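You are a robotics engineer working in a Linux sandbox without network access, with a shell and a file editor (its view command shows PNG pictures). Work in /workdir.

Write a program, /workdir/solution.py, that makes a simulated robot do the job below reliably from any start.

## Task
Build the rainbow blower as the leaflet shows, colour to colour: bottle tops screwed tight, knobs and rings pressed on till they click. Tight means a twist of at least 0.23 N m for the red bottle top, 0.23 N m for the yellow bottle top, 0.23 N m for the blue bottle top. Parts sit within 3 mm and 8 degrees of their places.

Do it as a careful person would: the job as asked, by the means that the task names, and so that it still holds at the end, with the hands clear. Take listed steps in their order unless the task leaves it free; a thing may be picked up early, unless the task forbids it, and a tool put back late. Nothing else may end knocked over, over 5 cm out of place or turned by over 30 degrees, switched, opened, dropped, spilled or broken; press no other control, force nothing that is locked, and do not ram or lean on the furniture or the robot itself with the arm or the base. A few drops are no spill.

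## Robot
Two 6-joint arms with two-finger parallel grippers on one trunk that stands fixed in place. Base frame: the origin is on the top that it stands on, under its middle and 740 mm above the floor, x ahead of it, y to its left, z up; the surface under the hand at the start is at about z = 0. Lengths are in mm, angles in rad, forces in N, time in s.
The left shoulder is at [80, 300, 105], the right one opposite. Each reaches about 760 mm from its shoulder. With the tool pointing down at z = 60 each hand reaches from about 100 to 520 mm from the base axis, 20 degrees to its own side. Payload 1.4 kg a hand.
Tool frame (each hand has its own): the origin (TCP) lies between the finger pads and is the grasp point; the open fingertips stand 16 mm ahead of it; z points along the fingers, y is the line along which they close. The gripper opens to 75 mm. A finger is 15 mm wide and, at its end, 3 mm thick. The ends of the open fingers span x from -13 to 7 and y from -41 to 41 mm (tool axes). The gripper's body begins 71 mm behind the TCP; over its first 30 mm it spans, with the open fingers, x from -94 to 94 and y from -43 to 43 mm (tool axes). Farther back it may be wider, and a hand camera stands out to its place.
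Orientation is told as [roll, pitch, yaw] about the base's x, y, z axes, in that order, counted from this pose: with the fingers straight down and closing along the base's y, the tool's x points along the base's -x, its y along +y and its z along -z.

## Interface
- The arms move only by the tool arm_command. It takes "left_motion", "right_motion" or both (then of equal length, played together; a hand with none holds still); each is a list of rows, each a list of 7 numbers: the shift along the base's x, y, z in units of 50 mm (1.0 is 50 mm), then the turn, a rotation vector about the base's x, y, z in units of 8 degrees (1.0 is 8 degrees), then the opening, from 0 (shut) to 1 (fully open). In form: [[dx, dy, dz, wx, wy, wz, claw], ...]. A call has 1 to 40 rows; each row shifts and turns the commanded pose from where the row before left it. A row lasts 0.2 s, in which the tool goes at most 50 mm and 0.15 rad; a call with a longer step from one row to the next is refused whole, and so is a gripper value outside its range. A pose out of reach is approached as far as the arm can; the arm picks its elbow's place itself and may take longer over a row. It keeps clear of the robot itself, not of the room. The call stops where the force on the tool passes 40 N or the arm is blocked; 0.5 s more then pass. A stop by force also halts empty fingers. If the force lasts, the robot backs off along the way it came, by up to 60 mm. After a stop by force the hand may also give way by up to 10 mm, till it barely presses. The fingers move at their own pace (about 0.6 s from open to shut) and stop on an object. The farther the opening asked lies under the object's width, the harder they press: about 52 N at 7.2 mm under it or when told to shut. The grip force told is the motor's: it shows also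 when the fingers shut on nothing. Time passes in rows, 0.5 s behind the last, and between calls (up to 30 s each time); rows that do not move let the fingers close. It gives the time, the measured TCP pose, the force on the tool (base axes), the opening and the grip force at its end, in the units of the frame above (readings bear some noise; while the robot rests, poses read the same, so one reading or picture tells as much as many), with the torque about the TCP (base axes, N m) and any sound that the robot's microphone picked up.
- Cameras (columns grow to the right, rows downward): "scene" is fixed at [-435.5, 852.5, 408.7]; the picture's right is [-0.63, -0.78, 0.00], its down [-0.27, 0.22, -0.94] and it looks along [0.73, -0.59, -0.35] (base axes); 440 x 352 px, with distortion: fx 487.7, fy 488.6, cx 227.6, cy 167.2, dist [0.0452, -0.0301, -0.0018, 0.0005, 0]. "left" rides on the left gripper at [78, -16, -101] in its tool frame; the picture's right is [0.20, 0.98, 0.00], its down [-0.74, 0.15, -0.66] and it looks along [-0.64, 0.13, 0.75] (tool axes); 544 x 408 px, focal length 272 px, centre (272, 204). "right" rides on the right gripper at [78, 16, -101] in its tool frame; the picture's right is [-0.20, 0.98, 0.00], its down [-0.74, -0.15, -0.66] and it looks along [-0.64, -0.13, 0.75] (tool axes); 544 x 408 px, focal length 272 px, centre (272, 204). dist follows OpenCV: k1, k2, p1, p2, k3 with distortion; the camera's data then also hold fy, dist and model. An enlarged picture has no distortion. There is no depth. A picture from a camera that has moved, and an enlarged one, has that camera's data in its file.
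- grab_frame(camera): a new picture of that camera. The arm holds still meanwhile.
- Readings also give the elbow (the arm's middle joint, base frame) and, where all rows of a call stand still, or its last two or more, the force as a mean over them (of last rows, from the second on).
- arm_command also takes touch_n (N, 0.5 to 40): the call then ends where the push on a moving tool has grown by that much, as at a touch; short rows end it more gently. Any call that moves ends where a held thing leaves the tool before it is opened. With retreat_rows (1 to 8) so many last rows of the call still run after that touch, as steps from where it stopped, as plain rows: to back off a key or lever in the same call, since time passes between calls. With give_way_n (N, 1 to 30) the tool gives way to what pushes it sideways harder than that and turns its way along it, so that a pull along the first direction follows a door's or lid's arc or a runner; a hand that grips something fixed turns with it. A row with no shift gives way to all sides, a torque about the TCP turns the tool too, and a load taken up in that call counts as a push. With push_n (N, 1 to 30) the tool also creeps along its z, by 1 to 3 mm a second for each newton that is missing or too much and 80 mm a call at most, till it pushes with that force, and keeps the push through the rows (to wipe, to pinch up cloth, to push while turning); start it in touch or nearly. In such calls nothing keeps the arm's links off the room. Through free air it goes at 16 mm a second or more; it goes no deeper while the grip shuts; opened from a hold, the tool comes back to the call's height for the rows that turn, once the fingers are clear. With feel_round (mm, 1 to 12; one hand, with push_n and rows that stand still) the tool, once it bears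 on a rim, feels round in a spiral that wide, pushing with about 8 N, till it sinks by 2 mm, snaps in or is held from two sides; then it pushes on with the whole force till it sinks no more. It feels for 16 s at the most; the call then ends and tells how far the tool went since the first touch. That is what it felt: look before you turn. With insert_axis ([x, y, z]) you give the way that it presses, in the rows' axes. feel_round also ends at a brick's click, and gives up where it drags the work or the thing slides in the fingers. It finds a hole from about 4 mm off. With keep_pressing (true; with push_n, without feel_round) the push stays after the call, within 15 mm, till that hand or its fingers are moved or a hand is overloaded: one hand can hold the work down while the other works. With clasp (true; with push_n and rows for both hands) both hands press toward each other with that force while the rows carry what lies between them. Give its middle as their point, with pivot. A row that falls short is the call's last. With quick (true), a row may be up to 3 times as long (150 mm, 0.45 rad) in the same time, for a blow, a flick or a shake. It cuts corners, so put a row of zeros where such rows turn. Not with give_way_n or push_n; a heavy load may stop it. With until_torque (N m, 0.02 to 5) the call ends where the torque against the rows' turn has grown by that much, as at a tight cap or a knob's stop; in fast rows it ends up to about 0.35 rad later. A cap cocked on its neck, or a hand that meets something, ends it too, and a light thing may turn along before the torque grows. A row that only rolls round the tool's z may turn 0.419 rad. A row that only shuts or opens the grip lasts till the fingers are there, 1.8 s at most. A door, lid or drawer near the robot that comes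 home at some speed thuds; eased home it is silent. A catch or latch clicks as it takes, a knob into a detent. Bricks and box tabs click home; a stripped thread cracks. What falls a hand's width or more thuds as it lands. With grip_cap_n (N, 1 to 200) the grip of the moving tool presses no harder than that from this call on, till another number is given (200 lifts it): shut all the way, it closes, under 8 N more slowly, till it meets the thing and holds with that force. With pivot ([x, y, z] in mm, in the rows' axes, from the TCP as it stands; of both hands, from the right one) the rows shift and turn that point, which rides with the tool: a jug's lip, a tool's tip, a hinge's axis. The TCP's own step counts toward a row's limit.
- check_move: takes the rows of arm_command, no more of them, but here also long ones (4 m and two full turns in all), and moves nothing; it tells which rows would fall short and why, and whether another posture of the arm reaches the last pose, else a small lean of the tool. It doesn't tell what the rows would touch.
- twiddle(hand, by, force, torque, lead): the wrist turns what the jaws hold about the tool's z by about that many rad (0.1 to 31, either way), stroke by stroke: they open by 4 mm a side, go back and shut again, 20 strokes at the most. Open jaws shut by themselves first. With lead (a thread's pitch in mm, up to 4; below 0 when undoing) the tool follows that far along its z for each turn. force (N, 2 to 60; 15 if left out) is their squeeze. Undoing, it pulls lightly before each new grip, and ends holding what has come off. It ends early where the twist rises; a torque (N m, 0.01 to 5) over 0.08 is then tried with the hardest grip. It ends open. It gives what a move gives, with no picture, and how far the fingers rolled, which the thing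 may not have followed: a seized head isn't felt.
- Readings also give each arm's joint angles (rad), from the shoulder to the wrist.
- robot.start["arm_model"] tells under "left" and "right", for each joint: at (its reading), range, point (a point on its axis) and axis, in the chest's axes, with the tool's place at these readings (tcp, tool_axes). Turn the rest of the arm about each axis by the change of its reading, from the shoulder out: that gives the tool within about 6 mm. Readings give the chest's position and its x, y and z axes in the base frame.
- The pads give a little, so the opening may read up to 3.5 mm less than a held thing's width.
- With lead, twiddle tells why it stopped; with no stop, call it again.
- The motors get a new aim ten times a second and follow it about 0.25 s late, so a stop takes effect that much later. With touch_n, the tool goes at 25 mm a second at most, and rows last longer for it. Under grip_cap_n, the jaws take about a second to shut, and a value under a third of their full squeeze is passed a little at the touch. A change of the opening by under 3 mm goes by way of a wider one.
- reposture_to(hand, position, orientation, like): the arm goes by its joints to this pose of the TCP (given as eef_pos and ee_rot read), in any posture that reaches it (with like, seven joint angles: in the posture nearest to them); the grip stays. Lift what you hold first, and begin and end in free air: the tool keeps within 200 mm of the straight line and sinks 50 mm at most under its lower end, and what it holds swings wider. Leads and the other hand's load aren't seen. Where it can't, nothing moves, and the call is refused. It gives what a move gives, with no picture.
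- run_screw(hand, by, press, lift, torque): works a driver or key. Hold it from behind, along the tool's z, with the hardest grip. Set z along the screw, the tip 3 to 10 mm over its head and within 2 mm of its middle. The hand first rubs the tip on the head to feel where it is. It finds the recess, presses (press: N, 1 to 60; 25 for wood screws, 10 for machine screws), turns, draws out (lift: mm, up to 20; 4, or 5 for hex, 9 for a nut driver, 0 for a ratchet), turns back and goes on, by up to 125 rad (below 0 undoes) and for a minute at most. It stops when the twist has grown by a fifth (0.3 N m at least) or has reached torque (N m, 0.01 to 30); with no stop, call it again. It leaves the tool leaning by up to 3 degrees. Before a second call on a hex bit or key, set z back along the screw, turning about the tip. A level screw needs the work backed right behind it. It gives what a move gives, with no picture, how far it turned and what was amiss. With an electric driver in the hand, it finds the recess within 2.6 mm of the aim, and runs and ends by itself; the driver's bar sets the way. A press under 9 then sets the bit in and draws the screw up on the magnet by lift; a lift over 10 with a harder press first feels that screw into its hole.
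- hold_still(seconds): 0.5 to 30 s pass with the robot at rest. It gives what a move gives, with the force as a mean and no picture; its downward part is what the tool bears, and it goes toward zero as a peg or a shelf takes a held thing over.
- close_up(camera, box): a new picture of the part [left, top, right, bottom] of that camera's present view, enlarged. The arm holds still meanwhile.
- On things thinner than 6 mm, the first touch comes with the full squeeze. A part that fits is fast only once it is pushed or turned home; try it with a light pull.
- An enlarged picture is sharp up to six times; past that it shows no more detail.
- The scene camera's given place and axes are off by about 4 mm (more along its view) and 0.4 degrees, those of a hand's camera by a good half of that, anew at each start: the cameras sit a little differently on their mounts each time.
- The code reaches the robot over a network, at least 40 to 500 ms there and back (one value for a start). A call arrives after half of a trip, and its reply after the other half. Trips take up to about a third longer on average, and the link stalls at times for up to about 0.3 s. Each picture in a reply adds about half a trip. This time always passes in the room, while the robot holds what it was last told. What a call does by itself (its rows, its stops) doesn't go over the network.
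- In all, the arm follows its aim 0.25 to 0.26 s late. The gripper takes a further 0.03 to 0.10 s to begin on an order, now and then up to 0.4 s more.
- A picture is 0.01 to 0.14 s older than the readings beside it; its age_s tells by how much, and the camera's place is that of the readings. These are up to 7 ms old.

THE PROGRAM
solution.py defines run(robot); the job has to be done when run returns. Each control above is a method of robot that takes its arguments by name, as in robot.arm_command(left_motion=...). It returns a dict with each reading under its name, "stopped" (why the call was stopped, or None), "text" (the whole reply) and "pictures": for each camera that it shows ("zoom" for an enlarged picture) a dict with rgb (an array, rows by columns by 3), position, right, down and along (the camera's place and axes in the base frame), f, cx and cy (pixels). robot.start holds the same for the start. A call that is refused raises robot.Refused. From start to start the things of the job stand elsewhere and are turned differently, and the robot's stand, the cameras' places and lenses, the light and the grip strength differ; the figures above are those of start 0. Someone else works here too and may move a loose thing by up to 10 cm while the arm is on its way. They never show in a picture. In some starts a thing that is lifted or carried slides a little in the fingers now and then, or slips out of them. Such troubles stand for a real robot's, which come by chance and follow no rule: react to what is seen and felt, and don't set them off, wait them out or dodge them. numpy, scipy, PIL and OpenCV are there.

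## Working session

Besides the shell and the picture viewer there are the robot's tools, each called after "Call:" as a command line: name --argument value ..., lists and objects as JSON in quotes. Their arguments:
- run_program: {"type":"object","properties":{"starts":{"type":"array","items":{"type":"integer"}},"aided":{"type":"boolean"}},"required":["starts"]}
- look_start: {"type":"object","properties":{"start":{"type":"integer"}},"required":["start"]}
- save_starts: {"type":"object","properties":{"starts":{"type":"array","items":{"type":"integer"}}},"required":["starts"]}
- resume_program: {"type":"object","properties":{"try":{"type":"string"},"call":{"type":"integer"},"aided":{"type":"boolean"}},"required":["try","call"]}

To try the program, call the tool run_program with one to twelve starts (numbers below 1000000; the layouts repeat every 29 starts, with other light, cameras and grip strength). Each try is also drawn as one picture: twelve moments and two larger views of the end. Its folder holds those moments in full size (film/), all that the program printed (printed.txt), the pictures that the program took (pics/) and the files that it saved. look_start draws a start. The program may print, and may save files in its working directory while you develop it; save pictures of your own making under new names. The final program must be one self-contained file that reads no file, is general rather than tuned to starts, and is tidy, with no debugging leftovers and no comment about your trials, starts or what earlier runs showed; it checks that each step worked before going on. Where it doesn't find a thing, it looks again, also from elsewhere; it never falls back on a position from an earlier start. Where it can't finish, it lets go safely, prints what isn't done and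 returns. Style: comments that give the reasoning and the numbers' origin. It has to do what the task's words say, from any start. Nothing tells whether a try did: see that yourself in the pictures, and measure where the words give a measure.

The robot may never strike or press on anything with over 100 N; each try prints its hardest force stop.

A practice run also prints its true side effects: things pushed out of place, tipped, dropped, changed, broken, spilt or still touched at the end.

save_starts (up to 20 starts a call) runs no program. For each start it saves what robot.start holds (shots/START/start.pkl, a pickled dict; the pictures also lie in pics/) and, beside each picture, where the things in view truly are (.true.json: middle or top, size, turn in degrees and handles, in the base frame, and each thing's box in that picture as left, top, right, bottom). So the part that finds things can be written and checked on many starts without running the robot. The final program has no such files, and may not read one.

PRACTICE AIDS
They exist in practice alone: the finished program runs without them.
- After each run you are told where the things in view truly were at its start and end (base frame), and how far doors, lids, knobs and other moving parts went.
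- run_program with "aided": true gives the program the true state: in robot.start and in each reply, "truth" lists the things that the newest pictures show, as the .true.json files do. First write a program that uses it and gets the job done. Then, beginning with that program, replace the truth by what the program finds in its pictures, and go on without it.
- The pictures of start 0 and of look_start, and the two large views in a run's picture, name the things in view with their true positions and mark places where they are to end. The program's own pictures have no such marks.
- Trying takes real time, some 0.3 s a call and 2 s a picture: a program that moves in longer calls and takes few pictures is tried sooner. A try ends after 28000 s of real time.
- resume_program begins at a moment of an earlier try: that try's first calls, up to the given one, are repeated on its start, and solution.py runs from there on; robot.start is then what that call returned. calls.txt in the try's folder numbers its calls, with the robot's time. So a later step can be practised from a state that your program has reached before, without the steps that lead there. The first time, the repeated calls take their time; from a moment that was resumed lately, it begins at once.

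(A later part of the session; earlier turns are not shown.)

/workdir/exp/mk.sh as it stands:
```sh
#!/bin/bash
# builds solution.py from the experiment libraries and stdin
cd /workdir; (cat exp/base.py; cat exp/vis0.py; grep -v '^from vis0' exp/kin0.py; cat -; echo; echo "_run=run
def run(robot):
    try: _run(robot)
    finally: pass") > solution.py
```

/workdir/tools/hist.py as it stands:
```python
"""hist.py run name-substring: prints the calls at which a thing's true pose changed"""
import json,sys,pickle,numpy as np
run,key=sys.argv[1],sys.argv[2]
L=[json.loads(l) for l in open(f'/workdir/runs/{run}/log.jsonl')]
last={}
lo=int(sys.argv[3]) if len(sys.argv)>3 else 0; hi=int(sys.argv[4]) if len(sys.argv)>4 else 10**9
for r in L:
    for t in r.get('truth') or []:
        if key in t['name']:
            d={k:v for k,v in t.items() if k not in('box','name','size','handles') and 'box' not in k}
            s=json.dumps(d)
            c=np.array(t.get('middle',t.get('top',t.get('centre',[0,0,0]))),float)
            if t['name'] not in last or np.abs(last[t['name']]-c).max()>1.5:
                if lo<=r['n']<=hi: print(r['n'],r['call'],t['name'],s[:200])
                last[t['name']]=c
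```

```bash
cd /workdir && sed -n 301,600p src/70_build.py; cat tools/devwrap.py tools/mk.sh
```

```text
        arm.grasp = shift(y=-arm.grasp[Y, 3]) @ arm.grasp        # the pads have centred it
        return True

    def carry(self, arm, goal, joining):
        """Brings the held part to hover over the goal."""
        part, seat = arm.held, SEATS[arm.held.kind]
        hands, cost = self.puts(arm, part, arm.grasp, goal, joining)
        if not np.isfinite(cost.min()):
            raise Trouble(f'the {arm.side} arm can not bring the {part} there')
        self.go(arm, shift(z=seat.clear - seat.rest + 18 if joining else 25) @ hands[cost.argmin()])

    def lower(self, arm, seat, push, rim=np.inf):
        """Lowers the held part till it snaps or the hand feels that force.

        The soft arm drags a part sideways that stands on a rim; above that height this ends it too."""
        for _ in range(20):
            place = arm.held_over(seat)
            note('lower', place, arm.force, arm.heard)
            if 'snap' in arm.heard or arm.force[Z] > push or place[Z] < -6:
                break
            if place[Z] > rim and norm(place[:2]) > 3:
                break
            arm.glide(shift(z=-4) @ arm.pose, speed=15, rest=2)

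    def let_go(self, arm):
        """Takes the push off, opens the fingers and lifts them clear."""
        part = arm.held
        if arm.force[Z] > 4:
            arm.press(3 - arm.force[Z])
        part.pose, arm.held = arm.pose @ arm.grasp, None
        arm.set_fingers(GRIPS[part.kind].release)
        self.rise(arm, HOVER)

    def set_down(self, arm, rest):
        """Puts the held part on the table in that pose."""
        part = arm.held
        self.carry(arm, rest, False)
        view = self.world.look(arm)
        self.check_grasp(arm, view)
        self.world.follow_moves(view)
        aim = stood_at(arm.pose @ arm.grasp, shift(z=6) @ rest) @ inverse(arm.grasp)
        if self.planner.room(arm, arm.joints_at(aim)[None], arm.opening, loaded=True)[0] < -3:
            raise Trouble(f'there is no room for the {part} there')
        arm.settle(aim, arm.grasp[:3, 3], 4, 3)
        arm.heard = ''
        self.lower(arm, shift(*rest[:3, 3]), max(arm.force[Z], 0) + 3)
        self.let_go(arm)
        part.pose = come_to_rest(part, shift(*(part.place - rest[:3, 3])[:2]) @ rest)

    def free_hands(self):
        """After a trouble: finds out what the hands still hold, puts that down and lifts them."""
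        for arm in self.world.arms:
            part = arm.held
            if part:
                arm.set_fingers(0)
                part.pose = arm.pose @ arm.grasp
                if arm.opening < GRIPS[part.kind].width - 6:
                    note('dropped', str(part), part.place, arm.opening)
                    arm.held = None
                    self.world.lose(part)
                elif part.seat is not None:
                    self.let_go(arm)
                else:
                    self.rise(arm, 30 * (part.lowest < 130))
                    self.put_aside(arm)
            if arm.claw == 0:
                arm.set_fingers(GRIPS[part.kind].release if part else FULL_OPENING)
            if self.planner.room(arm, arm.read[None], arm.opening)[0] < 10:
                self.rise(arm, HOVER)

    def put_aside(self, arm):
        """Sets the held part down nearby: upright if the arm can, else as it is held."""
        part = arm.held
        for rest in ways_to_rest(part, self.planner.spots(part, part.place, 8), True):
            if self.puts(arm, part, arm.grasp, rest, False)[1].min() < 12:
                return self.set_down(arm, rest)
        raise Trouble(f'there is nowhere to put the {part}')

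    # ----- Joining -----

    def line_up(self, arm, colour, height, within):
        """Measures part and seat in one picture, and brings the part that high over the seat.

        Gives the seat's pose, or None if either has moved so far that a new stance is needed."""
        part, view = arm.held, self.world.look(arm)
        if not self.check_grasp(arm, view):
            raise Trouble(f'the {part} has slid far in the fingers')
        seat = self.box_in(view) @ seat_for(part.kind, colour, 0)
        off = inverse(seat) @ arm.pose @ arm.grasp
        note('off', off[:3, 3], tilt(off) / DEG)
        aim = stood_at(arm.pose @ arm.grasp, seat @ shift(z=height)) @ inverse(arm.grasp)
        down = arm.joints_at(shift(z=SEATS[part.kind].rest - height) @ aim)[None]
        if (norm(off[:2, 3]) > 20 or tilt(off) > 8 * DEG or joint_room(down)[0] < 0.01
                or self.planner.room(arm, down, arm.opening)[0] < -4):
            return None
        arm.settle(aim, arm.grasp[:3, 3], within, 2.5)
        return seat

    def join(self, arm, colour):
        """Puts the held part into its seat."""
        part, levels = arm.held, SEATS[arm.held.kind]
        inside, arm.heard = (levels.rim + levels.rest) / 2, ''
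        for again in range(4):
            self.carry(arm, self.world.box.pose @ seat_for(part.kind, colour, levels.rest), True)
            seat = self.line_up(arm, colour, levels.clear + 6, 1.5)
            seat = seat if seat is None else self.line_up(arm, colour, levels.rim + 3, 0.7)
            if seat is not None:
                if not again:
                    self.lower(arm, seat, np.clip(arm.force[Z], 0, 2) + min(levels.push, 6.), inside)
                place = arm.held_over(seat)
                if place[Z] > inside and norm(place[:2]) < 3.6 and 'snap' not in arm.heard:
                    # It is a millimetre or two off; the spiral finds a hole from 4 mm.
                    arm.play([], rest=2, push_n=8, feel_round=3 + (again > 1), insert_axis=[0, 0, -1])
                    place = arm.held_over(seat)
                    note('felt', place, arm.force, arm.heard, (arm.reply['stopped'] or '')[25:70])
                if (place[Z] < inside and norm(place[:2]) < 8) or 'snap' in arm.heard:
                    part.seat = seat_for(part.kind, colour, levels.rest)
                    if part.kind == 'bottle':
                        self.turned[colour] = 0.
                    return
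            self.rise(arm, BOX_TOP + levels.clear + 18 - (arm.pose @ arm.grasp)[Z, 3])
        raise Trouble(f'the {part} does not go into its seat')

    def drive_home(self, arm):
        """Presses or screws on the held part in its seat, lets go, and checks it."""
        part, levels = arm.held, SEATS[arm.held.kind]
        if part.kind == 'bottle':
            home = self.screw(arm)
        else:
            self.lower(arm, self.world.box.pose @ part.seat, levels.push)
            # A catch takes at about 5 N, so one that bears the full push in silence has taken before.
            home = part.kind not in CLICKING or 'snap' in arm.heard or arm.force[Z] > levels.push
        self.let_go(arm)
        self.world.move_box(self.world.box.pose)
        if home:
            self.confirm(arm, part)

    def confirm(self, arm, part):
        """Looks whether a part that has been let go sits in its place."""
        view = self.world.look(arm)
        part.seat[Z, 3] = BOX_TOP + SEATS[part.kind].home
        seat = self.box_in(view) @ part.seat
        seen = self.world.sight(view, part, [seat @ shift(z=height) for height in (0, 5, 10)], SEATED)
        if seen is None:
            self.abandon(arm, part, f'the {part} is not seen in its place')
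        off = inverse(seat) @ seen
        note('confirm', off[:3, 3], tilt(off) / DEG)
        if norm(off[:3, 3]) > 3 or tilt(off) > 6 * DEG:
            part.seat, part.pose = None, seen
            raise Trouble(f'the {part} sits {norm(off[:3, 3]):.0f} mm and {tilt(off) / DEG:.0f} degrees off')
        part.fast = True

    def screw(self, arm):
        """One clockwise stroke on the held bottle top, as far as the wrist gets; True if it is tight."""
        part, turned, tight = arm.held, self.turned, False
        colour = part.colour
        # Well past the thread's end without a twist, the box may be turning along: press harder,
        # and look again after a short stroke.
        push = SCREW_PUSH + 8 * (turned[colour] > THREAD + 30 * DEG)
        end = max(THREAD + 35 * DEG, turned[colour] + 20 * DEG)
        arm.press(np.clip(push - arm.force[Z], 0, push))
        for _ in range(40):
            # Once seated, the twist grows by up to 0.15 N m a degree.
            near_end = turned[colour] > THREAD - 55 * DEG
            step = np.interp(arm.torque[Z], [0.15, 0.22, 0.35], [6, 3, 1.5]) * DEG if near_end else 30 * DEG
            # The hand can't know the thread's axis exactly, so it gives way to side loads (the arm
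            # has about 3 N/mm and 60 N m/rad there), and keeps up its push.
            ease = np.r_[0.25 * arm.force[:2], np.clip(0.7 * (arm.force[Z] - push), -3, 3),
                         0.012 * arm.torque[:2], 0]
            poses = [nudge(arm.pose @ arm.grasp @ about(Z, -step * share) @ inverse(arm.grasp), ease * share)
                     for share in np.linspace(0, 1, 4 if near_end else 6)[1:]]
            path = arm.joints_at(np.array(poses))
            free = joint_room(path) > 0.04
            free[free] = self.planner.room(arm, path[free], FULL_OPENING, (part,)) > 2 if free.any() else []
            path = path[np.cumprod(free) > 0]
            if not len(path) or turned[colour] > end:
                break
            before = arm.pose
            arm.follow(path, rest=3 if near_end else 2, until_torque=0.4)
            turned[colour] -= gap(before, arm.pose)[5]
            note('turn', round(turned[colour] / DEG), (arm.pose @ arm.grasp)[:3, 3] - self.world.box.pose[:3] @ part.seat[:, 3], arm.force, arm.torque, arm.reply['stopped'] or '')
            tight = arm.torque[Z] > TIGHT or bool(arm.reply['stopped'])
            if tight or not free.all():
                break
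        levels = SEATS['bottle']
        part.seat[Z, 3] = BOX_TOP + max(levels.home, levels.rest - PITCH * turned[colour] / (2 * np.pi))
        if tight and turned[colour] < THREAD - 120 * DEG:
            raise Trouble(f'the {part} binds after {turned[colour] / DEG:.0f} degrees')
        return tight

    def regrip(self, part):
        """The best way to take a part in its seat: for a bottle top, that with the longest stroke."""
        moves = []
        for arm in self.world.arms:
            away = norm(arm.pose[:3, 3] - part.place) > 200
            for lean in LEANS[3:-1]:
                grasp = grasp_for(part.kind, lean)
                hands, cost = self.puts(arm, part, grasp, part.pose, True)
                moves.append(Move(cost.min() + 6 * (lean - 15 * DEG) ** 2 + 0.7 * away, arm, grasp,
                                  hands[cost.argmin()]))
        move = cheapest(moves)
        if not np.isfinite(move.cost):
            raise Trouble(f'neither arm can get at the {part}')
        note('regrip', move.cost, move.arm.side, round(tilt(move.grasp) / DEG))
        return move

    # ----- The job -----

    def seated(self, kind, colour):
        """The part that is in that place, fast or not, or None."""
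        levels, place = SEATS[kind], seat_for(kind, colour, 0)
        for part in self.world.parts:
            if part.kind == kind and part.colour in (colour, WHITE):
                off = inverse(place) @ (inverse(self.world.box.pose) @ part.pose if part.seat is None else part.seat)
                if norm(off[:2, 3]) < 5 and off[Z, 3] < (levels.rim + levels.rest) / 2 and tilt(off) < 8 * DEG:
                    part.seat = place @ shift(z=max(off[Z, 3], levels.home))
                    return part
        return None

    def is_done(self, kind, colour):
        part = self.seated(kind, colour)
        return part is not None and part.fast

    def advance(self, kind, colour):
        """One more move towards having that part fast in that colour's place."""
        part = self.seated(kind, colour)
        part, move = (part, self.regrip(part)) if part else self.choose(kind, colour)
        if not self.grip(part, move):
            return
        move.arm.heard = ''
        if part.seat is None:
            self.rise(move.arm, 25)
            if move.relay is not None:
                return self.set_down(move.arm, move.relay)
            self.join(move.arm, colour)
        self.drive_home(move.arm)

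    def fit(self, kind, colour):
        """Works at one part till it is fast, or four things have gone wrong."""
        note('STEP', kind, COLOUR_NAMES[colour])
        self.planner.shunned, troubles = [], 0
        for _ in range(16):                # a bottle top takes up to eight strokes
            if self.is_done(kind, colour) or troubles == 4:
                break
            try:
                if troubles:
                    self.free_hands()
                self.search()
                self.advance(kind, colour)
            except Trouble as trouble:
                print(f'TROUBLE {COLOUR_NAMES[colour]} {kind}: {trouble}')
                self.planner.shunned += self.planner.latest
                troubles += 1

    def withdraw(self):
        """Leaves both hands empty and clear of everything."""
        for _ in range(3):
            try:
                self.free_hands()
                for arm in self.world.arms:
                    self.park(arm)
                return
            except Trouble as trouble:
                print(f'TROUBLE Withdrawing: {trouble}')
        for arm in self.world.arms:
            if arm.held:                   # no planned way is left: straight down, by feel
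                arm.heard = ''
                self.lower(arm, np.eye(4), max(arm.force[Z], 0) + 4)
                self.let_go(arm)

    def order(self, kind):
        """The colours of a step, the part nearest to the box first: the others would hem it in."""
        block = solids_of(self.world.box)[0]
        away = {part.colour: block.distance(part.middle) for part in self.world.parts if part.kind == kind}
        return sorted(COLOURS, key=lambda colour: away.get(colour, 0))

    def build(self):
        """Goes through the leaflet's steps; a step that can't be finished is the last."""
        self.survey()
        self.search()
        for kind in KINDS:
            for colour in 2 * self.order(kind):     # what fails gets a second turn, with more room
                if not self.is_done(kind, colour):
                    self.fit(kind, colour)
                    if not self.is_done(kind, colour):
                        self.withdraw()
            if not all(self.is_done(kind, colour) for colour in COLOURS):
                break
        self.withdraw()


def run(robot):
    builder = Builder(robot)
    try:
        builder.build()
    except Trouble as trouble:
        print(f'TROUBLE Stopped: {trouble}')
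    undone = [f'{COLOUR_NAMES[colour]} {kind}' for kind in KINDS for colour in COLOURS
              if not builder.is_done(kind, colour)]
    print('Not done: ' + ', '.join(undone) if undone else 'The blower is built.')


# ---- development only: log every call, and the program's prints, to files ----
import json as _json, time as _time, builtins as _bi, traceback as _tb
_log = None
_clock = [0., 0]
def print(*a, **k):
    _bi.print(f'[{_clock[1]:4d} {_clock[0]:6.1f}]', *a, file=_out, flush=True)
def _brief(): _bi.print(' | '.join(l[14:].strip().replace('TROUBLE ', '')[:70] for l in open('out.txt') if 'TROUBLE' in l or 'Not done' in l or 'is built' in l)[:300])
def note(*a):
    print('  .', *[np.round(x, 2).tolist() if isinstance(x, np.ndarray) else round(x, 2) if isinstance(x, float) else x for x in a])
class _Proxy:
    def __init__(s, r):
        s._r = r; s.start = r.start; s.Refused = r.Refused; s.truth = {}
        s._f = open('log.jsonl', 'w'); s.t0 = _time.time()
    def __getattr__(s, name):
        def call(**k):
            if _clock[1] > 1300 or _time.time() - s.t0 > 3300: raise RuntimeError('dev budget')
            t = _time.time(); r = getattr(s._r, name)(**k); _clock[1] += 1
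            _clock[0] = r.get('time_s', _clock[0])
            d = {a: b for a, b in r.items() if a not in ('pictures',)}
            d['pics'] = {c: {a: b for a, b in p.items() if a != 'rgb'} for c, p in (r.get('pictures') or {}).items()}
            for c, p in (r.get('pictures') or {}).items():
                cv2.imwrite(f'p{_clock[1]:04d}.png', np.ascontiguousarray(p['rgb'][..., ::-1]))
            d.update(call=name, n=_clock[1], real=_time.time() - t, args=k)
            s._f.write(_json.dumps(d, default=lambda o: o.tolist()) + '\n'); s._f.flush()
            if 'truth' in r: s.truth = r['truth']
            return r
        return call
_run = run
def run(robot):
    global _out
    _out = open('out.txt', 'w')
    import pickle
    pickle.dump(robot.start, open('start.pkl', 'wb'))
    t = _time.time(); c = _time.process_time()
    try:
        _run(_Proxy(robot))
    except Exception:
        print(_tb.format_exc()); _bi.print(_tb.format_exc()[-250:])
    _brief()
    _bi.print('real %.0f cpu %.0f sim %.0f calls %d' % (_time.time() - t, _time.process_time() - c, *_clock))
#!/bin/bash
# dev build: modules (+ optional experiment file) + logging wrapper
cd /workdir; cat src/*.py $1 tools/devwrap.py > solution.py; python3 -c "import ast;ast.parse(open('solution.py').read())"; wc -l solution.py
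```

```bash
cd /workdir && ls runs | tail -30; cat tools/seg.sh; cat tools/calls.py; cat /tmp/fr.py; cat /tmp/pads.py
```

```text
016_start12
017_start15
018_start15
019_start15
020_solution.py
020_start0
020_start1
020_start11
020_start12
020_start13
020_start15
020_start19
020_start21
020_start3
020_start4
020_start6
020_start8
021_solution.py
021_start10
021_start14
021_start16
021_start2
021_start21
021_start3
021_start4
021_start5
021_start6
021_start7
021_start8
021_start9
#!/bin/bash
# seg.sh run from to [exclude-regex]
awk -F'[][]' -v lo=$2 -v hi=$3 '{split($2,a," "); if (a[1]>=lo && a[1]<=hi) print}' /workdir/runs/$1/out.txt | grep -vE "${4:-trim|settle|turn}" | sed -E 's/^\[ *([0-9]+) +[0-9.]+\] +\.? ?/\1 /' | cut -c1-140
"""calls.py run from to: readings and rows of each arm_command"""
import json,sys,numpy as np
L=[json.loads(l) for l in open(f'/workdir/runs/{sys.argv[1]}/log.jsonl')]
for r in L[int(sys.argv[2])-1:int(sys.argv[3])]:
    if r['call']!='arm_command': print(r['n'],r['call']);continue
    s='left' if 'left_motion' in r['args'] else 'right';m=np.array(r['args'][s+'_motion'])
    print(r['n'],s[0],len(m),'d',np.round(m.sum(0)[:6]*[50,50,50,8,8,8]).astype(int).tolist(),'c%.0f'%(m[-1,6]*75),'->',r[s+'_eef_pos'],np.round(np.degrees(r[s+'_ee_rot'])).astype(int).tolist(),'F',np.round(r[s+'_force']).astype(int).tolist(),'op',r[s+'_opening'],
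      (np.round(r[s+'_joint angles'],2).tolist() if len(sys.argv)>4 else ''),(r['stopped'] or '')[:70],r.get(s+' hand out of reach, approached as far as the arm can','')[:70])
exec(open('/workdir/tools/lib.py').read())
for d in sorted(glob.glob('/workdir/runs/02[01]_start*')):
    s,L=load_run(d)
    for i,r in enumerate(L):
        if r['call']=='arm_command' and ('feel_round' in r['args'] or r['stopped']):
            side='left' if 'left_motion' in r['args'] else 'right'
            if 'feel_round' not in r['args'] and 'torque' not in r['stopped']: continue
            p=np.array(r[side+'_eef_pos']);c=p.copy();out=None
            for q in L[i+1:]:
                if q['call']!='arm_command': break
                m=q['args'].get(side+'_motion')
                if m is None or q['stopped'] or 'feel_round' in q['args']: out=None;break
                c=c+np.sum(m,0)[:3]*50;out=np.array(q[side+'_eef_pos'])-c;last=q
                if c[2]-p[2]>60: break
            if out is not None and last[side+'_eef_pos'][2]-p[2]>5:
                print(d[14:],r['n'],'feel' if 'feel_round' in r['args'] else 'torq','op %.0f'%r[side+'_opening'],'reach %.0f'%norm(p[:2]-FOOT[side][:2]),'F',r[side+'_force'],'offset',out.round(),(r['stopped'] or '-')[28:60])
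import json,glob,re,numpy as np
for d in sorted(glob.glob('/workdir/runs/02[01]_start*')):
    L=[json.loads(l) for l in open(d+'/log.jsonl')]
    ev=[]
    for l in open(d+'/out.txt'):
        m=re.match(r'\[ *(\d+) +[\d.]+\] +\. (\w+) (.*)',l)
        if m: ev.append((int(m[1]),m[2],m[3]))
    kind=None
    for n,w,t in ev:
        if w=='STEP': kind,col=t.split()
        if kind!='pad': continue
        if w=='choose': side,lean=t.split()[1:3];felt=''
        if w=='gripped': g=json.loads(t[t.index('['):])
        if w=='felt': felt='felt'
        if w=='lower':
            v=json.loads(t[:t.index(']')+1]);F=json.loads(t[t.index(']')+1:].strip().split(']')[0]+']');last=n
            if v[2]>50: stall=v;sn=n;SF=F
        if w=='confirm':
            def tr(k):
                for q in L[k-1].get('truth') or []:
                    if q['name']==col+' terry pad': return '%.1f t%d'%(np.mean(q['foot_top_z'])-6.5-32,q['tilt'])
            print(d[14:].replace('_start',' '),n,side[0],lean,'gz %.1f'%g[2],'stall',np.round(stall,1).tolist(),'F%.0f'%SF[2],'true',tr(sn),felt,'pre',tr(last),'end',tr(n))
```

```bash
cd /workdir && for s in 10 14 7 9 5 8 4 2 3; do echo "== $s"; grep TROUBLE runs/021_start$s/out.txt; done
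```

```text
== 10
[  79  152.2] TROUBLE red knob: the red knob is not where it was
[ 120  220.4] TROUBLE red knob: the right arm stopped in row 1 (right hand): the force on the tool passed its limit at 40 N (the readings are from after the stop); the commanded pose is now the measured one
== 14
[  92  134.5] TROUBLE blue knob: the blue knob is not where it was
[ 104  159.7] TROUBLE blue knob: the blue knob is not where it was
[ 116  187.1] TROUBLE blue knob: the blue knob is not where it was
[ 156  255.0] TROUBLE blue knob: the blue knob sits 3 mm and 1 degrees off
== 7
[  79  114.3] TROUBLE yellow knob: the yellow knob is not where it was
[  86  126.5] TROUBLE yellow knob: the yellow knob is not where it was
== 9
[ 717 1178.0] TROUBLE blue ring: the air box was not where it had been
[ 803 1299.7] TROUBLE yellow ring: the left hand is held up short of its aim
== 5
[ 396  543.1] TROUBLE red bottle: the air box was not where it had been
[ 642  909.8] TROUBLE red pad: the red terry pad is not seen in its place
[ 678 1002.1] TROUBLE red pad: it has not been found
[ 717 1096.4] TROUBLE red pad: it has not been found
[ 754 1184.9] TROUBLE red pad: it has not been found
[ 918 1512.4] TROUBLE red pad: it has not been found
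[ 954 1589.9] TROUBLE red pad: it has not been found
[ 967 1615.4] TROUBLE red pad: the red terry pad is not where it was
[1006 1699.9] TROUBLE red pad: it has not been found
== 8
[ 314  442.8] TROUBLE yellow bottle: the yellow bottle top is not where it was
[ 752 1105.3] TROUBLE blue pad: the blue terry pad sits 3 mm and 6 degrees off
[ 762 1118.9] TROUBLE blue pad: the blue terry pad is not where it was
[ 777 1150.8] TROUBLE blue pad: neither arm can get it to its place
[ 814 1258.6] TROUBLE blue pad: it has not been found
[ 855 1365.6] TROUBLE blue pad: it has not been found
[ 892 1455.8] TROUBLE blue pad: it has not been found
[ 929 1545.2] TROUBLE blue pad: it has not been found
[ 965 1625.0] TROUBLE blue pad: it has not been found
== 4
[ 716 1022.0] TROUBLE blue ring: the left hand is held up short of its aim
== 2
== 3
```

```bash
cd /workdir && tools/seg.sh 021_start10 40 135 'trim'; python3 tools/calls.py 021_start10 112 124; python3 tools/hist.py 021_start10 "red knob" 1 130
```

```text
40 mount right [0.14, -3.39, -1.34]
48 map 15 ['yellow clamp ring [401. 152.   0.]', 'check valve [470.  96.   0.]', 'check valve [228. 239.  -0.]', 'check valve [108. 114.  -0
48 STEP knob yellow
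48 choose 4.37 right 15 [476.58, -284.34, 0.03] None
51 sight yellow knob 0.88 139 [3.75, 2.39, 0.17, 0.18, 0.09, -0.0]
52 settle [-0.37, -0.19, -2.53]
54 sight yellow knob 0.87 136 [0.64, 0.33, -0.4, 0.35, -0.08, 0.0]
55 settle [-0.56, 1.43, -1.67]
56 settle [-0.18, -0.07, 0.08]
57 gripped 22.8 [-0.14, -0.07, 0.12]
61 sight yellow knob 0.69 53 [0.44, 0.89, -0.15, 1.43, -1.28, 0.02]
61 sight yellow knob 0.68 55 [0.6, 1.2, 0.31, 7.03, -6.18, -0.2]
61 sight yellow knob 0.52 41 [-1.41, -1.53, 1.7, -5.5, 5.49, -0.12]
61 sight yellow knob 0.07 5 [-1.06, -1.21, -2.49, -0.49, -0.34, 0.01]
61 sight yellow knob 0.7 54 [0.46, 0.93, -0.17, 1.5, -1.22, 0.01]
61 sight yellow knob 0.1 8 [0.45, 0.89, -2.08, 10.86, -5.62, 0.07]
61 sight yellow knob 0.05 4 [-2.63, -3.08, -3.14, -9.78, 6.8, -0.05]
61 sight yellow knob 0.66 55 [0.59, 1.23, 0.39, 7.54, -6.46, -0.19]
61 sight yellow knob 0.45 35 [-1.14, -1.27, 1.74, -10.75, 5.14, 0.15]
61 sight yellow knob 0.6 55 [-0.05, 0.51, 2.75, 17.64, -12.4, -0.3]
61 sight yellow knob 0.2 16 [-2.36, -3.45, 2.59, -19.18, 12.02, 0.05]
61 sight yellow knob 0.0 0 [-2.45, -3.62, -5.03, -0.4, -0.1, 0.0]
61 sight yellow knob 0.0 0 [2.66, 4.24, 6.24, 0.0, 0.0, 0.0]
61 sight yellow knob 0.14 11 [1.6, 2.87, -1.67, 21.02, -12.72, 0.02]
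61 sight yellow knob 0.05 4 [-4.05, -4.95, -2.0, -20.34, 12.81, 0.02]
61 sight yellow knob 0.56 50 [0.2, 1.49, 2.31, 19.66, -11.19, 0.11]
61 sight yellow knob 0.25 18 [-1.98, -2.26, 3.68, -18.62, 12.62, -0.13]
61 sight yellow knob 0.0 0 [-1.23, -2.34, -5.83, 10.14, -6.35, -0.02]
61 sight yellow knob 0.05 4 [-4.97, -5.63, -5.91, -9.89, 6.65, -0.03]
61 sight yellow knob 0.0 0 [3.9, 5.8, 6.28, 10.19, -6.36, -0.02]
61 sight yellow knob 0.0 0 [1.53, 2.42, 6.52, -10.18, 6.36, 0.02]
61 sight yellow knob 0.05 4 [-0.17, -1.24, -5.7, 20.15, -13.31, -0.16]
61 sight yellow knob 0.0 0 [-4.89, -7.69, -5.21, -20.36, 12.72, 0.04]
61 sight yellow knob 0.0 0 [4.87, 7.74, 6.94, 20.36, -12.72, -0.04]
61 sight yellow knob 0.0 0 [0.45, 0.7, 7.24, -20.35, 12.72, 0.04]
61 box 0.99 541 [3.3, 5.19, -0.02, 0.0, -0.29, -0.0]
61 off [-2.01, 3.33, 30.6] 1.32
62 settle [0.88, 1.06, -0.48]
64 sight yellow knob 0.87 52 [0.09, 0.26, -0.03, 1.02, -0.71, 0.01]
64 box 0.99 555 [0.17, 0.19, -0.56, 0.0, -0.3, 0.02]
64 off [0.09, 1.37, 21.02] 1.23
65 settle [0.45, -0.73, -0.23]
66 lower [0.14, -0.03, 17.19] [-0.5, -1.6, 0.2] 
67 lower [0.64, 0.56, 13.26] [1.7, 0.9, 1.6] 
68 lower [0.25, 0.65, 9.7] [1.6, 0.1, 0.7] 
69 lower [0.1, 0.43, 6.72] [0.6, 0.9, 1.2] 
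70 lower [0.24, 0.68, 2.21] [0.6, 0.1, 1.7] 
71 lower [-0.04, 0.38, 0.74] [1.7, 0.5, 1.8] snap
71 lower [0.09, 0.49, 0.38] [1.7, 0.5, 1.8] snap
74 box 0.98 510 [-0.39, -0.17, 0.17, 0.02, -0.28, 0.01]
75 sight yellow knob 0.86 122 [-0.98, -0.7, 1.3, -0.67, 1.32, 0.0]
75 confirm [0.2, 1.05, 0.93] 1.75
75 STEP knob red
75 choose 5.3 right 15 [553.29, -230.75, -0.03] None
78 sight red knob 0.24 15 [5.63, 1.21, -0.01, -0.04, 0.08, -0.0]
78 sight red knob 0.0 0 [-0.83, -0.14, -0.02, -0.0, -0.0, -0.0]
78 sight red knob 0.13 19 [8.55, 22.35, 0.21, -0.01, -0.02, 0.0]
79 TROUBLE red knob: the red knob is not where it was
79 peek right 88.67 [0.35, 0.48, 1.04, 1.27, -0.0, 0.0]
81 box 0.0 0 [0.0, 0.0, 0.0, 0.0, 0.0, 0.0]
82 anyhow red knob [(1.88, 1, 0), (1.87, 3, 1), (1.74, 176, 21), (1.69, 95, 14), (1.69, 109, 18)] [[0.01, 0.01, 1.0], [555.05, -228.22, 0.22
82 choose 5.89 right 38 [555.05, -228.22, 0.22] None
85 sight red knob 0.8 125 [1.82, -4.77, 0.6, 0.19, -0.57, 0.0]
85 sight red knob 0.8 125 [1.84, -4.72, 0.57, 0.19, -0.58, 0.0]
85 sight red knob 0.8 127 [1.86, -4.66, 0.52, 0.18, -0.57, 0.0]
86 settle [0.05, 0.38, -0.38]
88 sight red knob 0.75 120 [-0.06, -1.86, 0.41, 0.16, -0.32, -0.0]
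88 sight red knob 0.75 119 [-0.07, -1.88, 0.42, 0.15, -0.32, -0.0]
88 sight red knob 0.77 123 [-0.04, -1.8, 0.38, 0.17, -0.31, -0.0]
89 settle [0.76, 0.21, 3.5]
91 settle [-0.58, -0.73, -2.8]
92 settle [-1.08, 0.37, -7.06]
93 settle [0.11, -0.55, -0.52]
94 gripped 22.6 [-0.71, -0.19, -0.11]
98 sight red knob 0.99 83 [1.35, 2.38, 1.73, 1.26, -1.6, 0.01]
98 box 0.92 334 [0.55, -1.1, 0.66, -0.33, -0.25, 0.14]
98 off [-2.03, -2.54, 32.4] 1.45
99 settle [2.08, -0.65, -0.75]
102 sight red knob 0.99 78 [-0.0, -0.02, 0.1, 0.04, 0.08, -0.0]
102 box 0.88 406 [0.84, -0.14, -0.14, -0.18, -0.4, -0.16]
102 off [1.29, 0.84, 18.21] 0.23
103 settle [0.17, 0.79, -0.72]
106 lower [-1.05, 0.76, 17.76] [0.4, 0.1, 0.0] 
107 lower [-0.78, 1.04, 16.17] [0.6, -0.4, 1.1] 
108 lower [-0.53, 1.09, 13.35] [-1.5, -0.4, 4.0] 
109 lower [-0.62, 0.95, 12.7] [-0.9, -1.3, 6.5] 
110 felt [-1.02, -0.74, 4.97] [-0.4, 0.0, 0.7]  and): it sank and bears again, or is held fro
110 lower [-0.74, -0.66, 5.65] [-0.4, 0.0, 0.7] 
111 lower [-0.4, -0.57, 5.11] [-0.8, -0.5, 4.1] 
112 lower [-0.76, -0.28, 4.52] [-2.7, -1.8, 7.0] 
113 lower [-0.26, -0.35, 3.38] [-2.7, -3.6, 9.6] 
114 lower [0.11, -0.18, 2.38] [-4.4, -3.5, 9.8] 
115 lower [0.49, -0.13, 1.09] [-6.7, -5.0, 13.6] 
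116 lower [0.79, -0.32, 0.54] [-7.2, -7.8, 15.9] 
117 lower [0.68, -0.43, -0.49] [-8.3, -7.8, 17.9] 
118 lower [0.77, 0.06, -3.83] [-9.9, -8.7, 20.3] 
120 TROUBLE red knob: the right arm stopped in row 1 (right hand): the force on the tool passed its limit at 40 N (the readings are from aft
121 regrip 2.24 right 15
123 box 0.94 264 [-0.88, -0.13, -0.26, -0.34, -0.01, 0.04]
124 sight red knob 0.89 126 [-1.2, -0.37, 2.31, -0.06, 0.15, -0.0]
124 regrip 2.21 right 15
126 box 0.94 271 [-0.05, 0.02, -0.29, -0.3, 0.05, 0.03]
127 sight red knob 0.89 127 [-1.15, -0.41, 2.22, -0.14, 0.18, -0.0]
128 settle [-0.87, 0.95, -1.51]
129 box 0.96 318 [0.51, 0.56, -0.69, -0.27, -0.05, -0.04]
130 sight red knob 0.86 126 [-1.28, -0.5, 2.02, -0.04, -0.05, -0.0]
131 settle [0.13, 0.54, 1.4]
132 gripped 22.7 [0.69, 0.46, 1.26]
132 lower [0.9, 0.84, 2.07] [0.7, 0.4, 2.0] 
133 lower [0.82, 0.86, 0.76] [0.6, 1.0, 3.5] snap
112 r 4 d [0, 0, -4, 0, 0, 0] c0 -> [319.6, -103.1, 76.7] [-5, -43, 54] F [-3, -2, 7] op 22.6   
113 r 4 d [0, 0, -4, 0, 0, 0] c0 -> [319.0, -102.9, 75.7] [-6, -43, 54] F [-3, -4, 10] op 22.6   
114 r 4 d [0, 0, -4, 0, 0, 0] c0 -> [318.4, -102.9, 74.8] [-6, -43, 54] F [-4, -4, 10] op 22.6   
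115 r 4 d [0, 0, -4, 0, 0, 0] c0 -> [317.9, -102.9, 73.6] [-6, -44, 54] F [-7, -5, 14] op 22.6   
116 r 4 d [0, 0, -4, 0, 0, 0] c0 -> [317.7, -102.8, 73.1] [-5, -44, 54] F [-7, -8, 16] op 22.6   
117 r 4 d [0, 0, -4, 0, 0, 0] c0 -> [317.8, -102.9, 72.1] [-5, -44, 54] F [-8, -8, 18] op 22.6   
118 r 4 d [0, 0, -4, 0, 0, 0] c0 -> [317.3, -103.3, 68.8] [-5, -44, 54] F [-10, -9, 20] op 22.6   
119 r 7 d [1, 0, 17, 0, 0, 0] c0 -> [318.0, -103.0, 73.1] [-5, -44, 54] F [-6, -7, 8] op 22.6   
120 r 2 d [0, 0, 0, 0, 0, 0] c34 -> [319.4, -103.2, 69.0] [-5, -44, 53] F [0, 1, 0] op 33.9  stopped in row 1 (right hand): the force on the tool passed its limit  
121 r 2 d [2, 1, 38, 0, 0, 0] c34 -> [320.1, -102.6, 100.6] [-5, -43, 53] F [1, 1, -2] op 33.9   
122 r 6 d [3, 8, -6, -8, 20, -29] c42 -> [322.9, -93.9, 99.3] [2, -24, 21] F [-2, -2, -1] op 42.0   
123 grab_frame
124 close_up
```

```bash
cd /workdir && tools/seg.sh 021_start14 75 170 'trim'; python3 tools/hist.py 021_start14 "blue knob" 1 170
```

```text
75 settle [1.43, 2.49, 0.86]
78 sight yellow knob 0.91 40 [-0.0, 0.11, -0.02, 0.29, -0.56, -0.01]
78 box 0.96 447 [0.23, 0.38, 0.37, 0.2, -0.34, 0.06]
78 off [-0.11, 0.01, 20.0] 0.63
79 settle [-0.71, -0.56, -1.49]
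81 felt [-0.34, -2.12, 1.93] [-0.9, 0.0, -1.5] snap and): it sank and bears again, or is held fro
81 lower [-0.23, -2.33, 1.94] [-0.9, 0.0, -1.5] snap
84 box 0.94 453 [-0.23, -0.39, 0.53, 0.18, -0.42, -0.0]
85 sight yellow knob 0.91 129 [-1.34, -0.41, 1.4, -0.61, 1.29, -0.0]
85 confirm [0.26, -1.1, 1.31] 1.88
85 STEP knob blue
85 choose 4.53 right 8 [164.42, -196.46, -0.01] None
88 sight blue knob 0.73 88 [0.97, 1.91, 0.79, -0.06, 0.39, 0.0]
88 sight blue knob 0.73 88 [0.95, 1.95, 0.73, -0.05, 0.47, 0.0]
88 sight blue knob 0.73 88 [0.98, 1.79, 0.94, -0.07, 0.36, 0.0]
89 settle [1.86, -1.13, 0.06]
91 sight blue knob 0.49 45 [0.44, 1.04, -0.25, -0.04, 0.31, 0.0]
91 sight blue knob 0.5 46 [0.44, 1.08, -0.29, -0.05, 0.33, 0.0]
91 sight blue knob 0.0 0 [-14.57, 3.89, -0.01, 0.0, 0.01, -0.0]
92 TROUBLE blue knob: the blue knob is not where it was
92 peek left 111.76 [-1.4, 0.48, 1.04, 1.27, 0.0, 0.61]
95 box 0.97 309 [-1.72, -2.25, 0.37, -0.38, -0.31, -0.05]
96 anyhow blue knob [(1.93, 3, 1), (1.92, 3, 1), (1.92, 0, 0), (1.76, 170, 22), (1.75, 114, 19)] [[0.04, -0.04, 1.0], [164.97, -196.54, 0.61
96 choose 5.29 right 8 [164.97, -196.54, 0.61] None
100 sight blue knob 0.76 91 [0.51, 1.69, 0.91, 0.1, -0.29, -0.01]
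100 sight blue knob 0.16 21 [-1.89, 7.46, 0.13, 0.06, -0.21, -0.01]
100 sight blue knob 0.75 90 [0.62, 1.55, 1.1, 0.11, -0.32, -0.02]
101 settle [-0.55, 1.13, 1.16]
103 sight blue knob 0.43 47 [0.85, 0.05, -0.26, 0.01, -0.06, -0.0]
103 sight blue knob 0.12 15 [17.23, 9.45, -0.15, 0.01, 0.02, -0.0]
103 sight blue knob 0.0 0 [7.0, 2.41, -0.16, 0.0, -0.0, -0.0]
104 TROUBLE blue knob: the blue knob is not where it was
104 peek left 137.62 [-1.4, 0.22, 1.41, 1.17, 0.0, -1.22]
107 box 0.91 183 [-0.18, -0.62, 1.12, -0.25, -0.36, 0.08]
108 anyhow blue knob [(1.94, 4, 1), (1.93, 2, 1), (1.83, 107, 17), (1.82, 107, 17), (1.81, 95, 14)] [[-0.03, -0.07, 1.0], [165.86, -196.84, 
108 choose 7.43 right 15 [165.86, -196.84, 0.88] None
112 sight blue knob 0.57 54 [-0.23, 2.44, 0.41, -0.09, 0.16, 0.01]
112 sight blue knob 0.0 0 [-5.62, 7.06, -0.09, 0.0, -0.0, -0.0]
112 sight blue knob 0.57 54 [-0.3, 2.12, 0.69, -0.06, 0.07, 0.0]
113 settle [-0.62, 1.44, 1.53]
115 sight blue knob 0.0 0 [0.0, 0.0, 0.0, 0.0, 0.0, 0.0]
115 sight blue knob 0.0 0 [-24.0, 18.0, 0.0, 0.0, 0.0, 0.0]
115 sight blue knob 0.0 0 [0.0, 0.0, 0.0, 0.0, 0.0, 0.0]
116 TROUBLE blue knob: the blue knob is not where it was
116 peek left 144.2 [-1.4, 0.48, 1.04, 1.27, 0.0, 1.83]
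119 box 0.92 338 [0.03, 0.77, 0.22, -0.23, -0.59, 0.07]
120 anyhow blue knob [(1.93, 1, 0), (1.93, 1, 0), (1.93, 1, 0), (1.7, 140, 23), (1.66, 173, 21)] [[0.01, 0.01, 1.0], [164.97, -197.58, 0.21]
120 choose 7.7 right 0 [164.97, -197.58, 0.21] None
123 moved check valve [79.9, -85.52, -0.83] 0.98 58
124 sight blue knob 0.79 123 [0.48, 2.65, 0.45, 0.17, 0.14, -0.0]
124 sight blue knob 0.79 123 [0.48, 2.64, 0.48, 0.17, 0.14, -0.0]
124 sight blue knob 0.79 123 [0.48, 2.61, 0.52, 0.16, 0.13, -0.0]
125 settle [-0.48, 0.81, 0.32]
127 sight blue knob 0.77 127 [1.09, -0.07, 0.19, -0.2, -0.09, 0.0]
127 sight blue knob 0.77 127 [1.08, -0.07, 0.2, -0.2, -0.08, -0.0]
127 sight blue knob 0.77 127 [1.08, -0.07, 0.2, -0.2, -0.08, -0.0]
128 choose 7.75 right 0 [166.54, -194.99, 0.21] None
131 sight blue knob 0.8 123 [-0.74, -0.13, 0.73, -0.07, 0.12, 0.0]
131 sight blue knob 0.81 124 [-0.74, -0.13, 0.74, -0.07, 0.12, 0.0]
132 settle [0.47, 1.49, 0.2]
134 sight blue knob 0.77 128 [0.91, 0.13, -0.03, -0.08, 0.0, 0.0]
134 sight blue knob 0.76 128 [0.91, 0.12, -0.01, -0.08, 0.01, -0.0]
134 sight blue knob 0.76 128 [0.91, 0.12, -0.01, -0.08, 0.01, -0.0]
135 settle [-0.58, 0.05, -0.44]
136 gripped 22.4 [0.06, 0.62, -0.43]
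140 sight blue knob 0.59 23 [0.96, 0.64, 1.05, -1.91, 0.26, -0.01]
140 sight blue knob 0.67 18 [0.63, 0.64, 2.89, 0.77, -10.81, 0.11]
140 sight blue knob 0.53 19 [-0.68, 1.08, 1.32, -1.74, 11.72, 0.03]
140 sight blue knob 0.11 6 [-2.96, 1.62, -2.41, -0.11, 0.05, -0.0]
140 sight blue knob 0.35 13 [0.93, 0.36, 1.84, -0.25, -0.32, 0.01]
140 sight blue knob 0.63 19 [2.24, 0.21, -0.25, 1.11, -12.36, 0.14]
140 sight blue knob 0.08 4 [-4.82, 1.49, -2.4, -0.39, 11.94, -0.11]
140 sight blue knob 0.34 10 [3.23, -0.84, 2.28, 0.63, -11.74, 0.09]
140 sight blue knob 0.42 15 [-0.8, 0.8, 2.01, -1.33, 11.29, 0.0]
140 sight blue knob 0.64 18 [3.32, 0.86, -0.36, -1.56, -22.86, -0.38]
140 sight blue knob 0.56 15 [-2.8, 1.19, 2.41, -0.08, 22.83, -0.37]
140 sight blue knob 0.0 0 [-6.23, 0.89, -4.78, -0.2, 0.06, -0.0]
140 sight blue knob 0.0 0 [4.93, -1.79, 3.55, 0.54, -0.36, 0.0]
140 sight blue knob 0.5 13 [3.27, 0.66, -0.3, 1.3, -24.09, 0.2]
140 sight blue knob 0.06 3 [-6.48, 1.34, -1.88, -1.21, 23.99, -0.16]
140 sight blue knob 0.0 0 [5.84, -0.94, 3.72, 1.6, -24.35, 0.26]
140 sight blue knob 0.44 16 [-1.55, 0.93, 2.77, -1.18, 23.4, -0.16]
140 sight blue knob 0.0 0 [-3.82, 0.94, -4.36, 0.56, -11.86, 0.08]
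140 sight blue knob 0.0 0 [-8.04, 1.08, -4.67, -0.75, 12.03, -0.07]
140 sight blue knob 0.0 0 [7.58, 1.1, 4.19, 0.45, -12.15, 0.07]
140 sight blue knob 0.0 0 [2.48, -0.86, 3.72, -0.48, 11.85, -0.1]
140 sight blue knob 0.0 0 [-2.45, 1.35, -3.94, 1.09, -23.93, 0.15]
140 sight blue knob 0.0 0 [-10.04, 0.56, -4.13, -1.33, 24.0, -0.14]
140 sight blue knob 0.0 0 [9.17, 0.89, 4.61, 1.11, -24.28, 0.15]
140 sight blue knob 0.0 0 [1.78, -1.16, 5.59, -1.0, 23.77, -0.2]
140 box 0.94 353 [0.94, 1.04, -0.01, -0.0, 0.12, -0.29]
140 off [-0.94, -0.97, 34.05] 11.08
143 sight blue knob 0.77 34 [-0.71, -0.01, 2.13, -1.82, 0.17, -0.0]
143 sight blue knob 0.39 20 [0.6, 0.69, -0.31, 5.28, -11.98, 0.08]
143 sight blue knob 0.73 37 [-0.62, -0.25, -0.78, -4.62, 10.08, -0.06]
143 sight blue knob 0.84 38 [-0.64, -0.01, 1.78, -2.37, 0.39, -0.01]
143 box 0.92 376 [-1.89, 1.0, -0.56, -0.2, 0.26, 0.44]
143 off [-0.5, -1.52, 33.65] 2.04
144 settle [-0.27, 0.97, -0.77]
146 sight blue knob 0.93 62 [0.04, 0.23, -0.38, -0.35, 0.98, -0.0]
146 box 0.94 363 [0.88, -0.9, -0.29, -0.04, 0.33, -0.36]
146 off [0.04, -0.04, 20.31] 0.98
147 settle [0.17, -0.3, 1.42]
148 felt [-0.6, -0.37, 3.38] [-3.7, 0.0, 9.2]  
148 lower [-0.62, -0.16, 3.49] [-3.7, 0.0, 9.2] 
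149 lower [-1.0, -0.17, 3.19] [-0.2, 0.3, 13.5] 
150 lower [-1.19, -0.26, 2.99] [2.0, -0.4, 15.8] 
151 lower [-1.21, -0.64, 1.89] [2.7, -0.9, 18.7] snap
155 box 0.94 378 [-0.26, 0.22, 0.26, -0.04, 0.19, 0.01]
156 sight blue knob 0.75 81 [-0.5, -0.08, 2.49, 0.11, 0.39, -0.0]
156 sight blue knob 0.79 84 [-0.8, -0.13, 3.88, 0.34, -0.99, 0.0]
156 sight blue knob 0.79 82 [-1.11, -0.2, 5.2, 0.49, -2.21, 0.0]
156 confirm [0.12, -0.93, 3.36] 1.25
156 TROUBLE blue knob: the blue knob sits 3 mm and 1 degrees off
158 STEP knob red
158 choose 4.46 right 8 [205.01, -427.7, 0.04] None
161 sight red knob 0.9 148 [1.74, -0.93, 0.97, 0.2, -0.14, 0.0]
162 settle [0.16, 1.11, -0.22]
164 sight red knob 0.84 132 [0.56, 0.59, 0.16, 0.18, -0.13, -0.0]
165 settle [-0.17, 0.08, 0.39]
166 gripped 23.1 [-0.05, -0.09, 0.4]
170 sight red knob 0.82 45 [0.69, 1.42, 1.43, 0.42, -1.74, -0.02]
170 box 0.93 346 [0.9, 1.78, -0.15, -0.05, 0.07, 0.23]
170 off [-0.89, -3.37, 33.75] 1.87
```

```bash
cd /workdir && tools/seg.sh 021_start7 68 100 'trim'; python3 tools/hist.py 021_start7 "yellow knob" 1 110; tools/seg.sh 021_start8 305 325; python3 tools/hist.py 021_start8 "yellow bottle" 1 330
```

```text
68 lower [0.25, -0.62, 8.94] [0.3, -0.6, 2.1] 
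69 lower [0.59, -0.51, 2.33] [-0.3, -0.8, 1.4] 
70 lower [0.32, -0.49, 1.5] [0.8, -0.4, 4.2] snap
70 lower [0.23, -0.73, 1.26] [0.8, -0.4, 4.2] snap
74 box 0.92 324 [-0.0, -0.03, 1.08, 0.07, -0.59, 0.01]
75 sight red knob 0.87 124 [-1.7, -0.6, 1.67, -0.79, 1.69, -0.0]
75 confirm [0.56, -1.36, 1.1] 2.43
75 STEP knob yellow
75 choose 4.32 right 15 [321.21, -606.64, 0.0] None
78 sight yellow knob 0.0 0 [0.0, 0.0, 0.0, 0.0, 0.0, 0.0]
78 sight yellow knob 0.0 0 [24.0, -10.0, 0.0, 0.0, 0.0, 0.0]
78 sight yellow knob 0.0 0 [0.0, 0.0, 0.0, 0.0, 0.0, 0.0]
79 TROUBLE yellow knob: the yellow knob is not where it was
79 peek right 151.0 [-1.05, 0.22, 1.41, 1.17, -0.0, 0.61]
81 box 0.0 0 [0.0, 0.0, 0.0, 0.0, 0.0, 0.0]
82 anyhow yellow knob [(1.97, 120, 20), (1.97, 3, 1), (1.97, 4, 1), (1.93, 5, 1), (1.76, 114, 19)] [[0.85, 0.11, -0.51], [251.33, -532.3, 20
82 choose 18.8 right 105 [251.33, -532.3, 20.48] [[1.0, 0.0, 0.0], [310.0, -32.0, 12.0]]
85 sight yellow knob 0.31 43 [6.7, 2.28, -5.58, -2.94, 12.23, -2.39]
85 sight yellow knob 0.44 71 [1.38, 1.38, 1.17, -0.53, 3.95, -0.19]
85 sight yellow knob 0.43 70 [1.23, 1.33, 1.53, -0.56, 3.85, 0.03]
86 TROUBLE yellow knob: the yellow knob is not where it was
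86 peek right 155.1 [-0.7, -0.02, 1.67, 1.14, 0.0, -0.61]
88 box 0.0 0 [0.0, 0.0, 0.0, 0.0, 0.0, 0.0]
89 anyhow yellow knob [(1.88, 2, 0), (1.87, 2, 0), (1.87, 2, 0), (1.76, 171, 22), (1.65, 116, 20)] [[-0.01, -0.04, 1.0], [263.22, -529.88, 0
89 choose 4.54 right 15 [263.22, -529.88, 0.49] None
92 sight yellow knob 0.85 131 [0.29, -1.79, 0.33, 0.02, 0.12, 0.01]
93 settle [-0.01, -0.84, 0.29]
95 sight yellow knob 0.83 130 [0.07, -0.48, 0.18, 0.1, -0.01, 0.0]
96 choose 4.53 right 15 [263.59, -532.15, 0.49] None
99 sight yellow knob 0.82 128 [1.41, 1.4, 0.88, 0.2, -0.12, 0.0]
100 settle [-0.42, -0.11, -1.43]
310 regrip 4.66 right 22
312 box 0.86 245 [-0.65, -0.21, 0.39, 0.17, -0.24, 0.0]
313 sight yellow bottle top 0.0 0 [-24.0, -2.0, 0.0, 0.0, 0.0, 0.0]
313 sight yellow bottle top 0.09 14 [2.67, -1.95, -0.37, 0.03, 0.04, 0.0]
313 sight yellow bottle top 0.09 14 [2.67, -1.95, -0.37, 0.03, 0.04, 0.0]
314 TROUBLE yellow bottle: the yellow bottle top is not where it was
314 peek right 252.55 [1.05, 0.22, 1.41, 1.17, 0.0, -0.61]
316 box 0.83 365 [-0.57, 1.26, 0.96, 0.33, -0.39, 0.17]
317 anyhow yellow bottle top [(0.41, 72, -13), (0.4, 14, 3), (0.16, 3, 33), (0.12, 9, -39), (0.08, 47, -2)] [[-0.95, 0.09, 0.31], [363.95, -
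318 anyhow yellow bottle top [(1.41, 68, 13), (1.37, 67, 13), (1.09, 66, 13), (0.91, 69, 14), (0.9, 47, -4)] [[0.05, 0.93, 0.37], [358.41, 7
318 peek right 136.75 [1.05, 0.48, 1.04, 1.27, 0.0, 1.83]
320 box 0.83 408 [-0.26, -0.72, 0.76, 0.37, -0.45, -0.02]
321 anyhow yellow bottle top [(2.04, 41, 41), (1.28, 39, 9), (1.05, 139, 143), (1.01, 141, 114), (0.87, 148, 117)] [[-0.29, 0.58, 0.76], [31
321 choose 7.98 right 45 [314.78, 44.96, 41.46] None
324 sight yellow bottle top 1.0 114 [2.93, -0.12, 6.06, 0.6, 0.26, 0.03]
1 arm_command yellow bottle top {"centre": [382.0, 157.0, 42.0], "yaw": -163.0, "tilt": 32, "foot_top_z": [-11.0, 95.0]}
156 arm_command yellow bottle top {"centre": [376.0, 156.0, 40.0], "yaw": -159.0, "tilt": 40, "foot_top_z": [-13.0, 94.0]}
285 arm_command yellow bottle top {"centre": [370.0, 150.0, 49.0], "yaw": -157.0, "tilt": 39, "foot_top_z": [-5.0, 103.0]}
286 arm_command yellow bottle top {"centre": [314.0, 44.0, 116.0], "yaw": 178.0, "tilt": 0, "foot_top_z": [74.0, 158.0]}
289 arm_command yellow bottle top {"centre": [317.0, 44.0, 109.0], "yaw": 178.0, "tilt": 0, "foot_top_z": [67.0, 151.0]}
292 arm_command yellow bottle top {"centre": [317.0, 46.0, 91.0], "yaw": 178.0, "tilt": 1, "foot_top_z": [48.0, 133.0]}
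293 arm_command yellow bottle top {"centre": [316.0, 43.0, 91.0], "yaw": 178.0, "tilt": 1, "foot_top_z": [48.0, 134.0]}
294 arm_command yellow bottle top {"centre": [317.0, 45.0, 91.0], "yaw": 178.0, "tilt": 1, "foot_top_z": [49.0, 134.0]}
295 arm_command yellow bottle top {"centre": [319.0, 46.0, 89.0], "yaw": 178.0, "tilt": 2, "foot_top_z": [47.0, 132.0]}
298 arm_command yellow bottle top {"centre": [318.0, 46.0, 87.0], "yaw": 178.0, "tilt": 2, "foot_top_z": [44.0, 131.0]}
302 arm_command yellow bottle top {"centre": [318.0, 49.0, 88.0], "yaw": 148.0, "tilt": 5, "foot_top_z": [43.0, 133.0]}
303 arm_command yellow bottle top {"centre": [321.0, 50.0, 88.0], "yaw": 119.0, "tilt": 4, "foot_top_z": [44.0, 132.0]}
304 arm_command yellow bottle top {"centre": [324.0, 50.0, 89.0], "yaw": 90.0, "tilt": 4, "foot_top_z": [44.0, 133.0]}
305 arm_command yellow bottle top {"centre": [326.0, 47.0, 89.0], "yaw": 60.0, "tilt": 5, "foot_top_z": [43.0, 134.0]}
306 arm_command yellow bottle top {"centre": [325.0, 44.0, 89.0], "yaw": 30.0, "tilt": 7, "foot_top_z": [43.0, 135.0]}
309 arm_command yellow bottle top {"centre": [300.0, 56.0, 78.0], "yaw": 31.0, "tilt": 33, "foot_top_z": [24.0, 133.0]}
310 arm_command yellow bottle top {"centre": [307.0, 68.0, 78.0], "yaw": 27.0, "tilt": 40, "foot_top_z": [28.0, 128.0]}
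329 arm_command yellow bottle top {"centre": [305.0, 67.0, 79.0], "yaw": 27.0, "tilt": 40, "foot_top_z": [29.0, 128.0]}
330 arm_command yellow bottle top {"centre": [306.0, 69.0, 110.0], "yaw": 27.0, "tilt": 39, "foot_top_z": [61.0, 160.0]}
```

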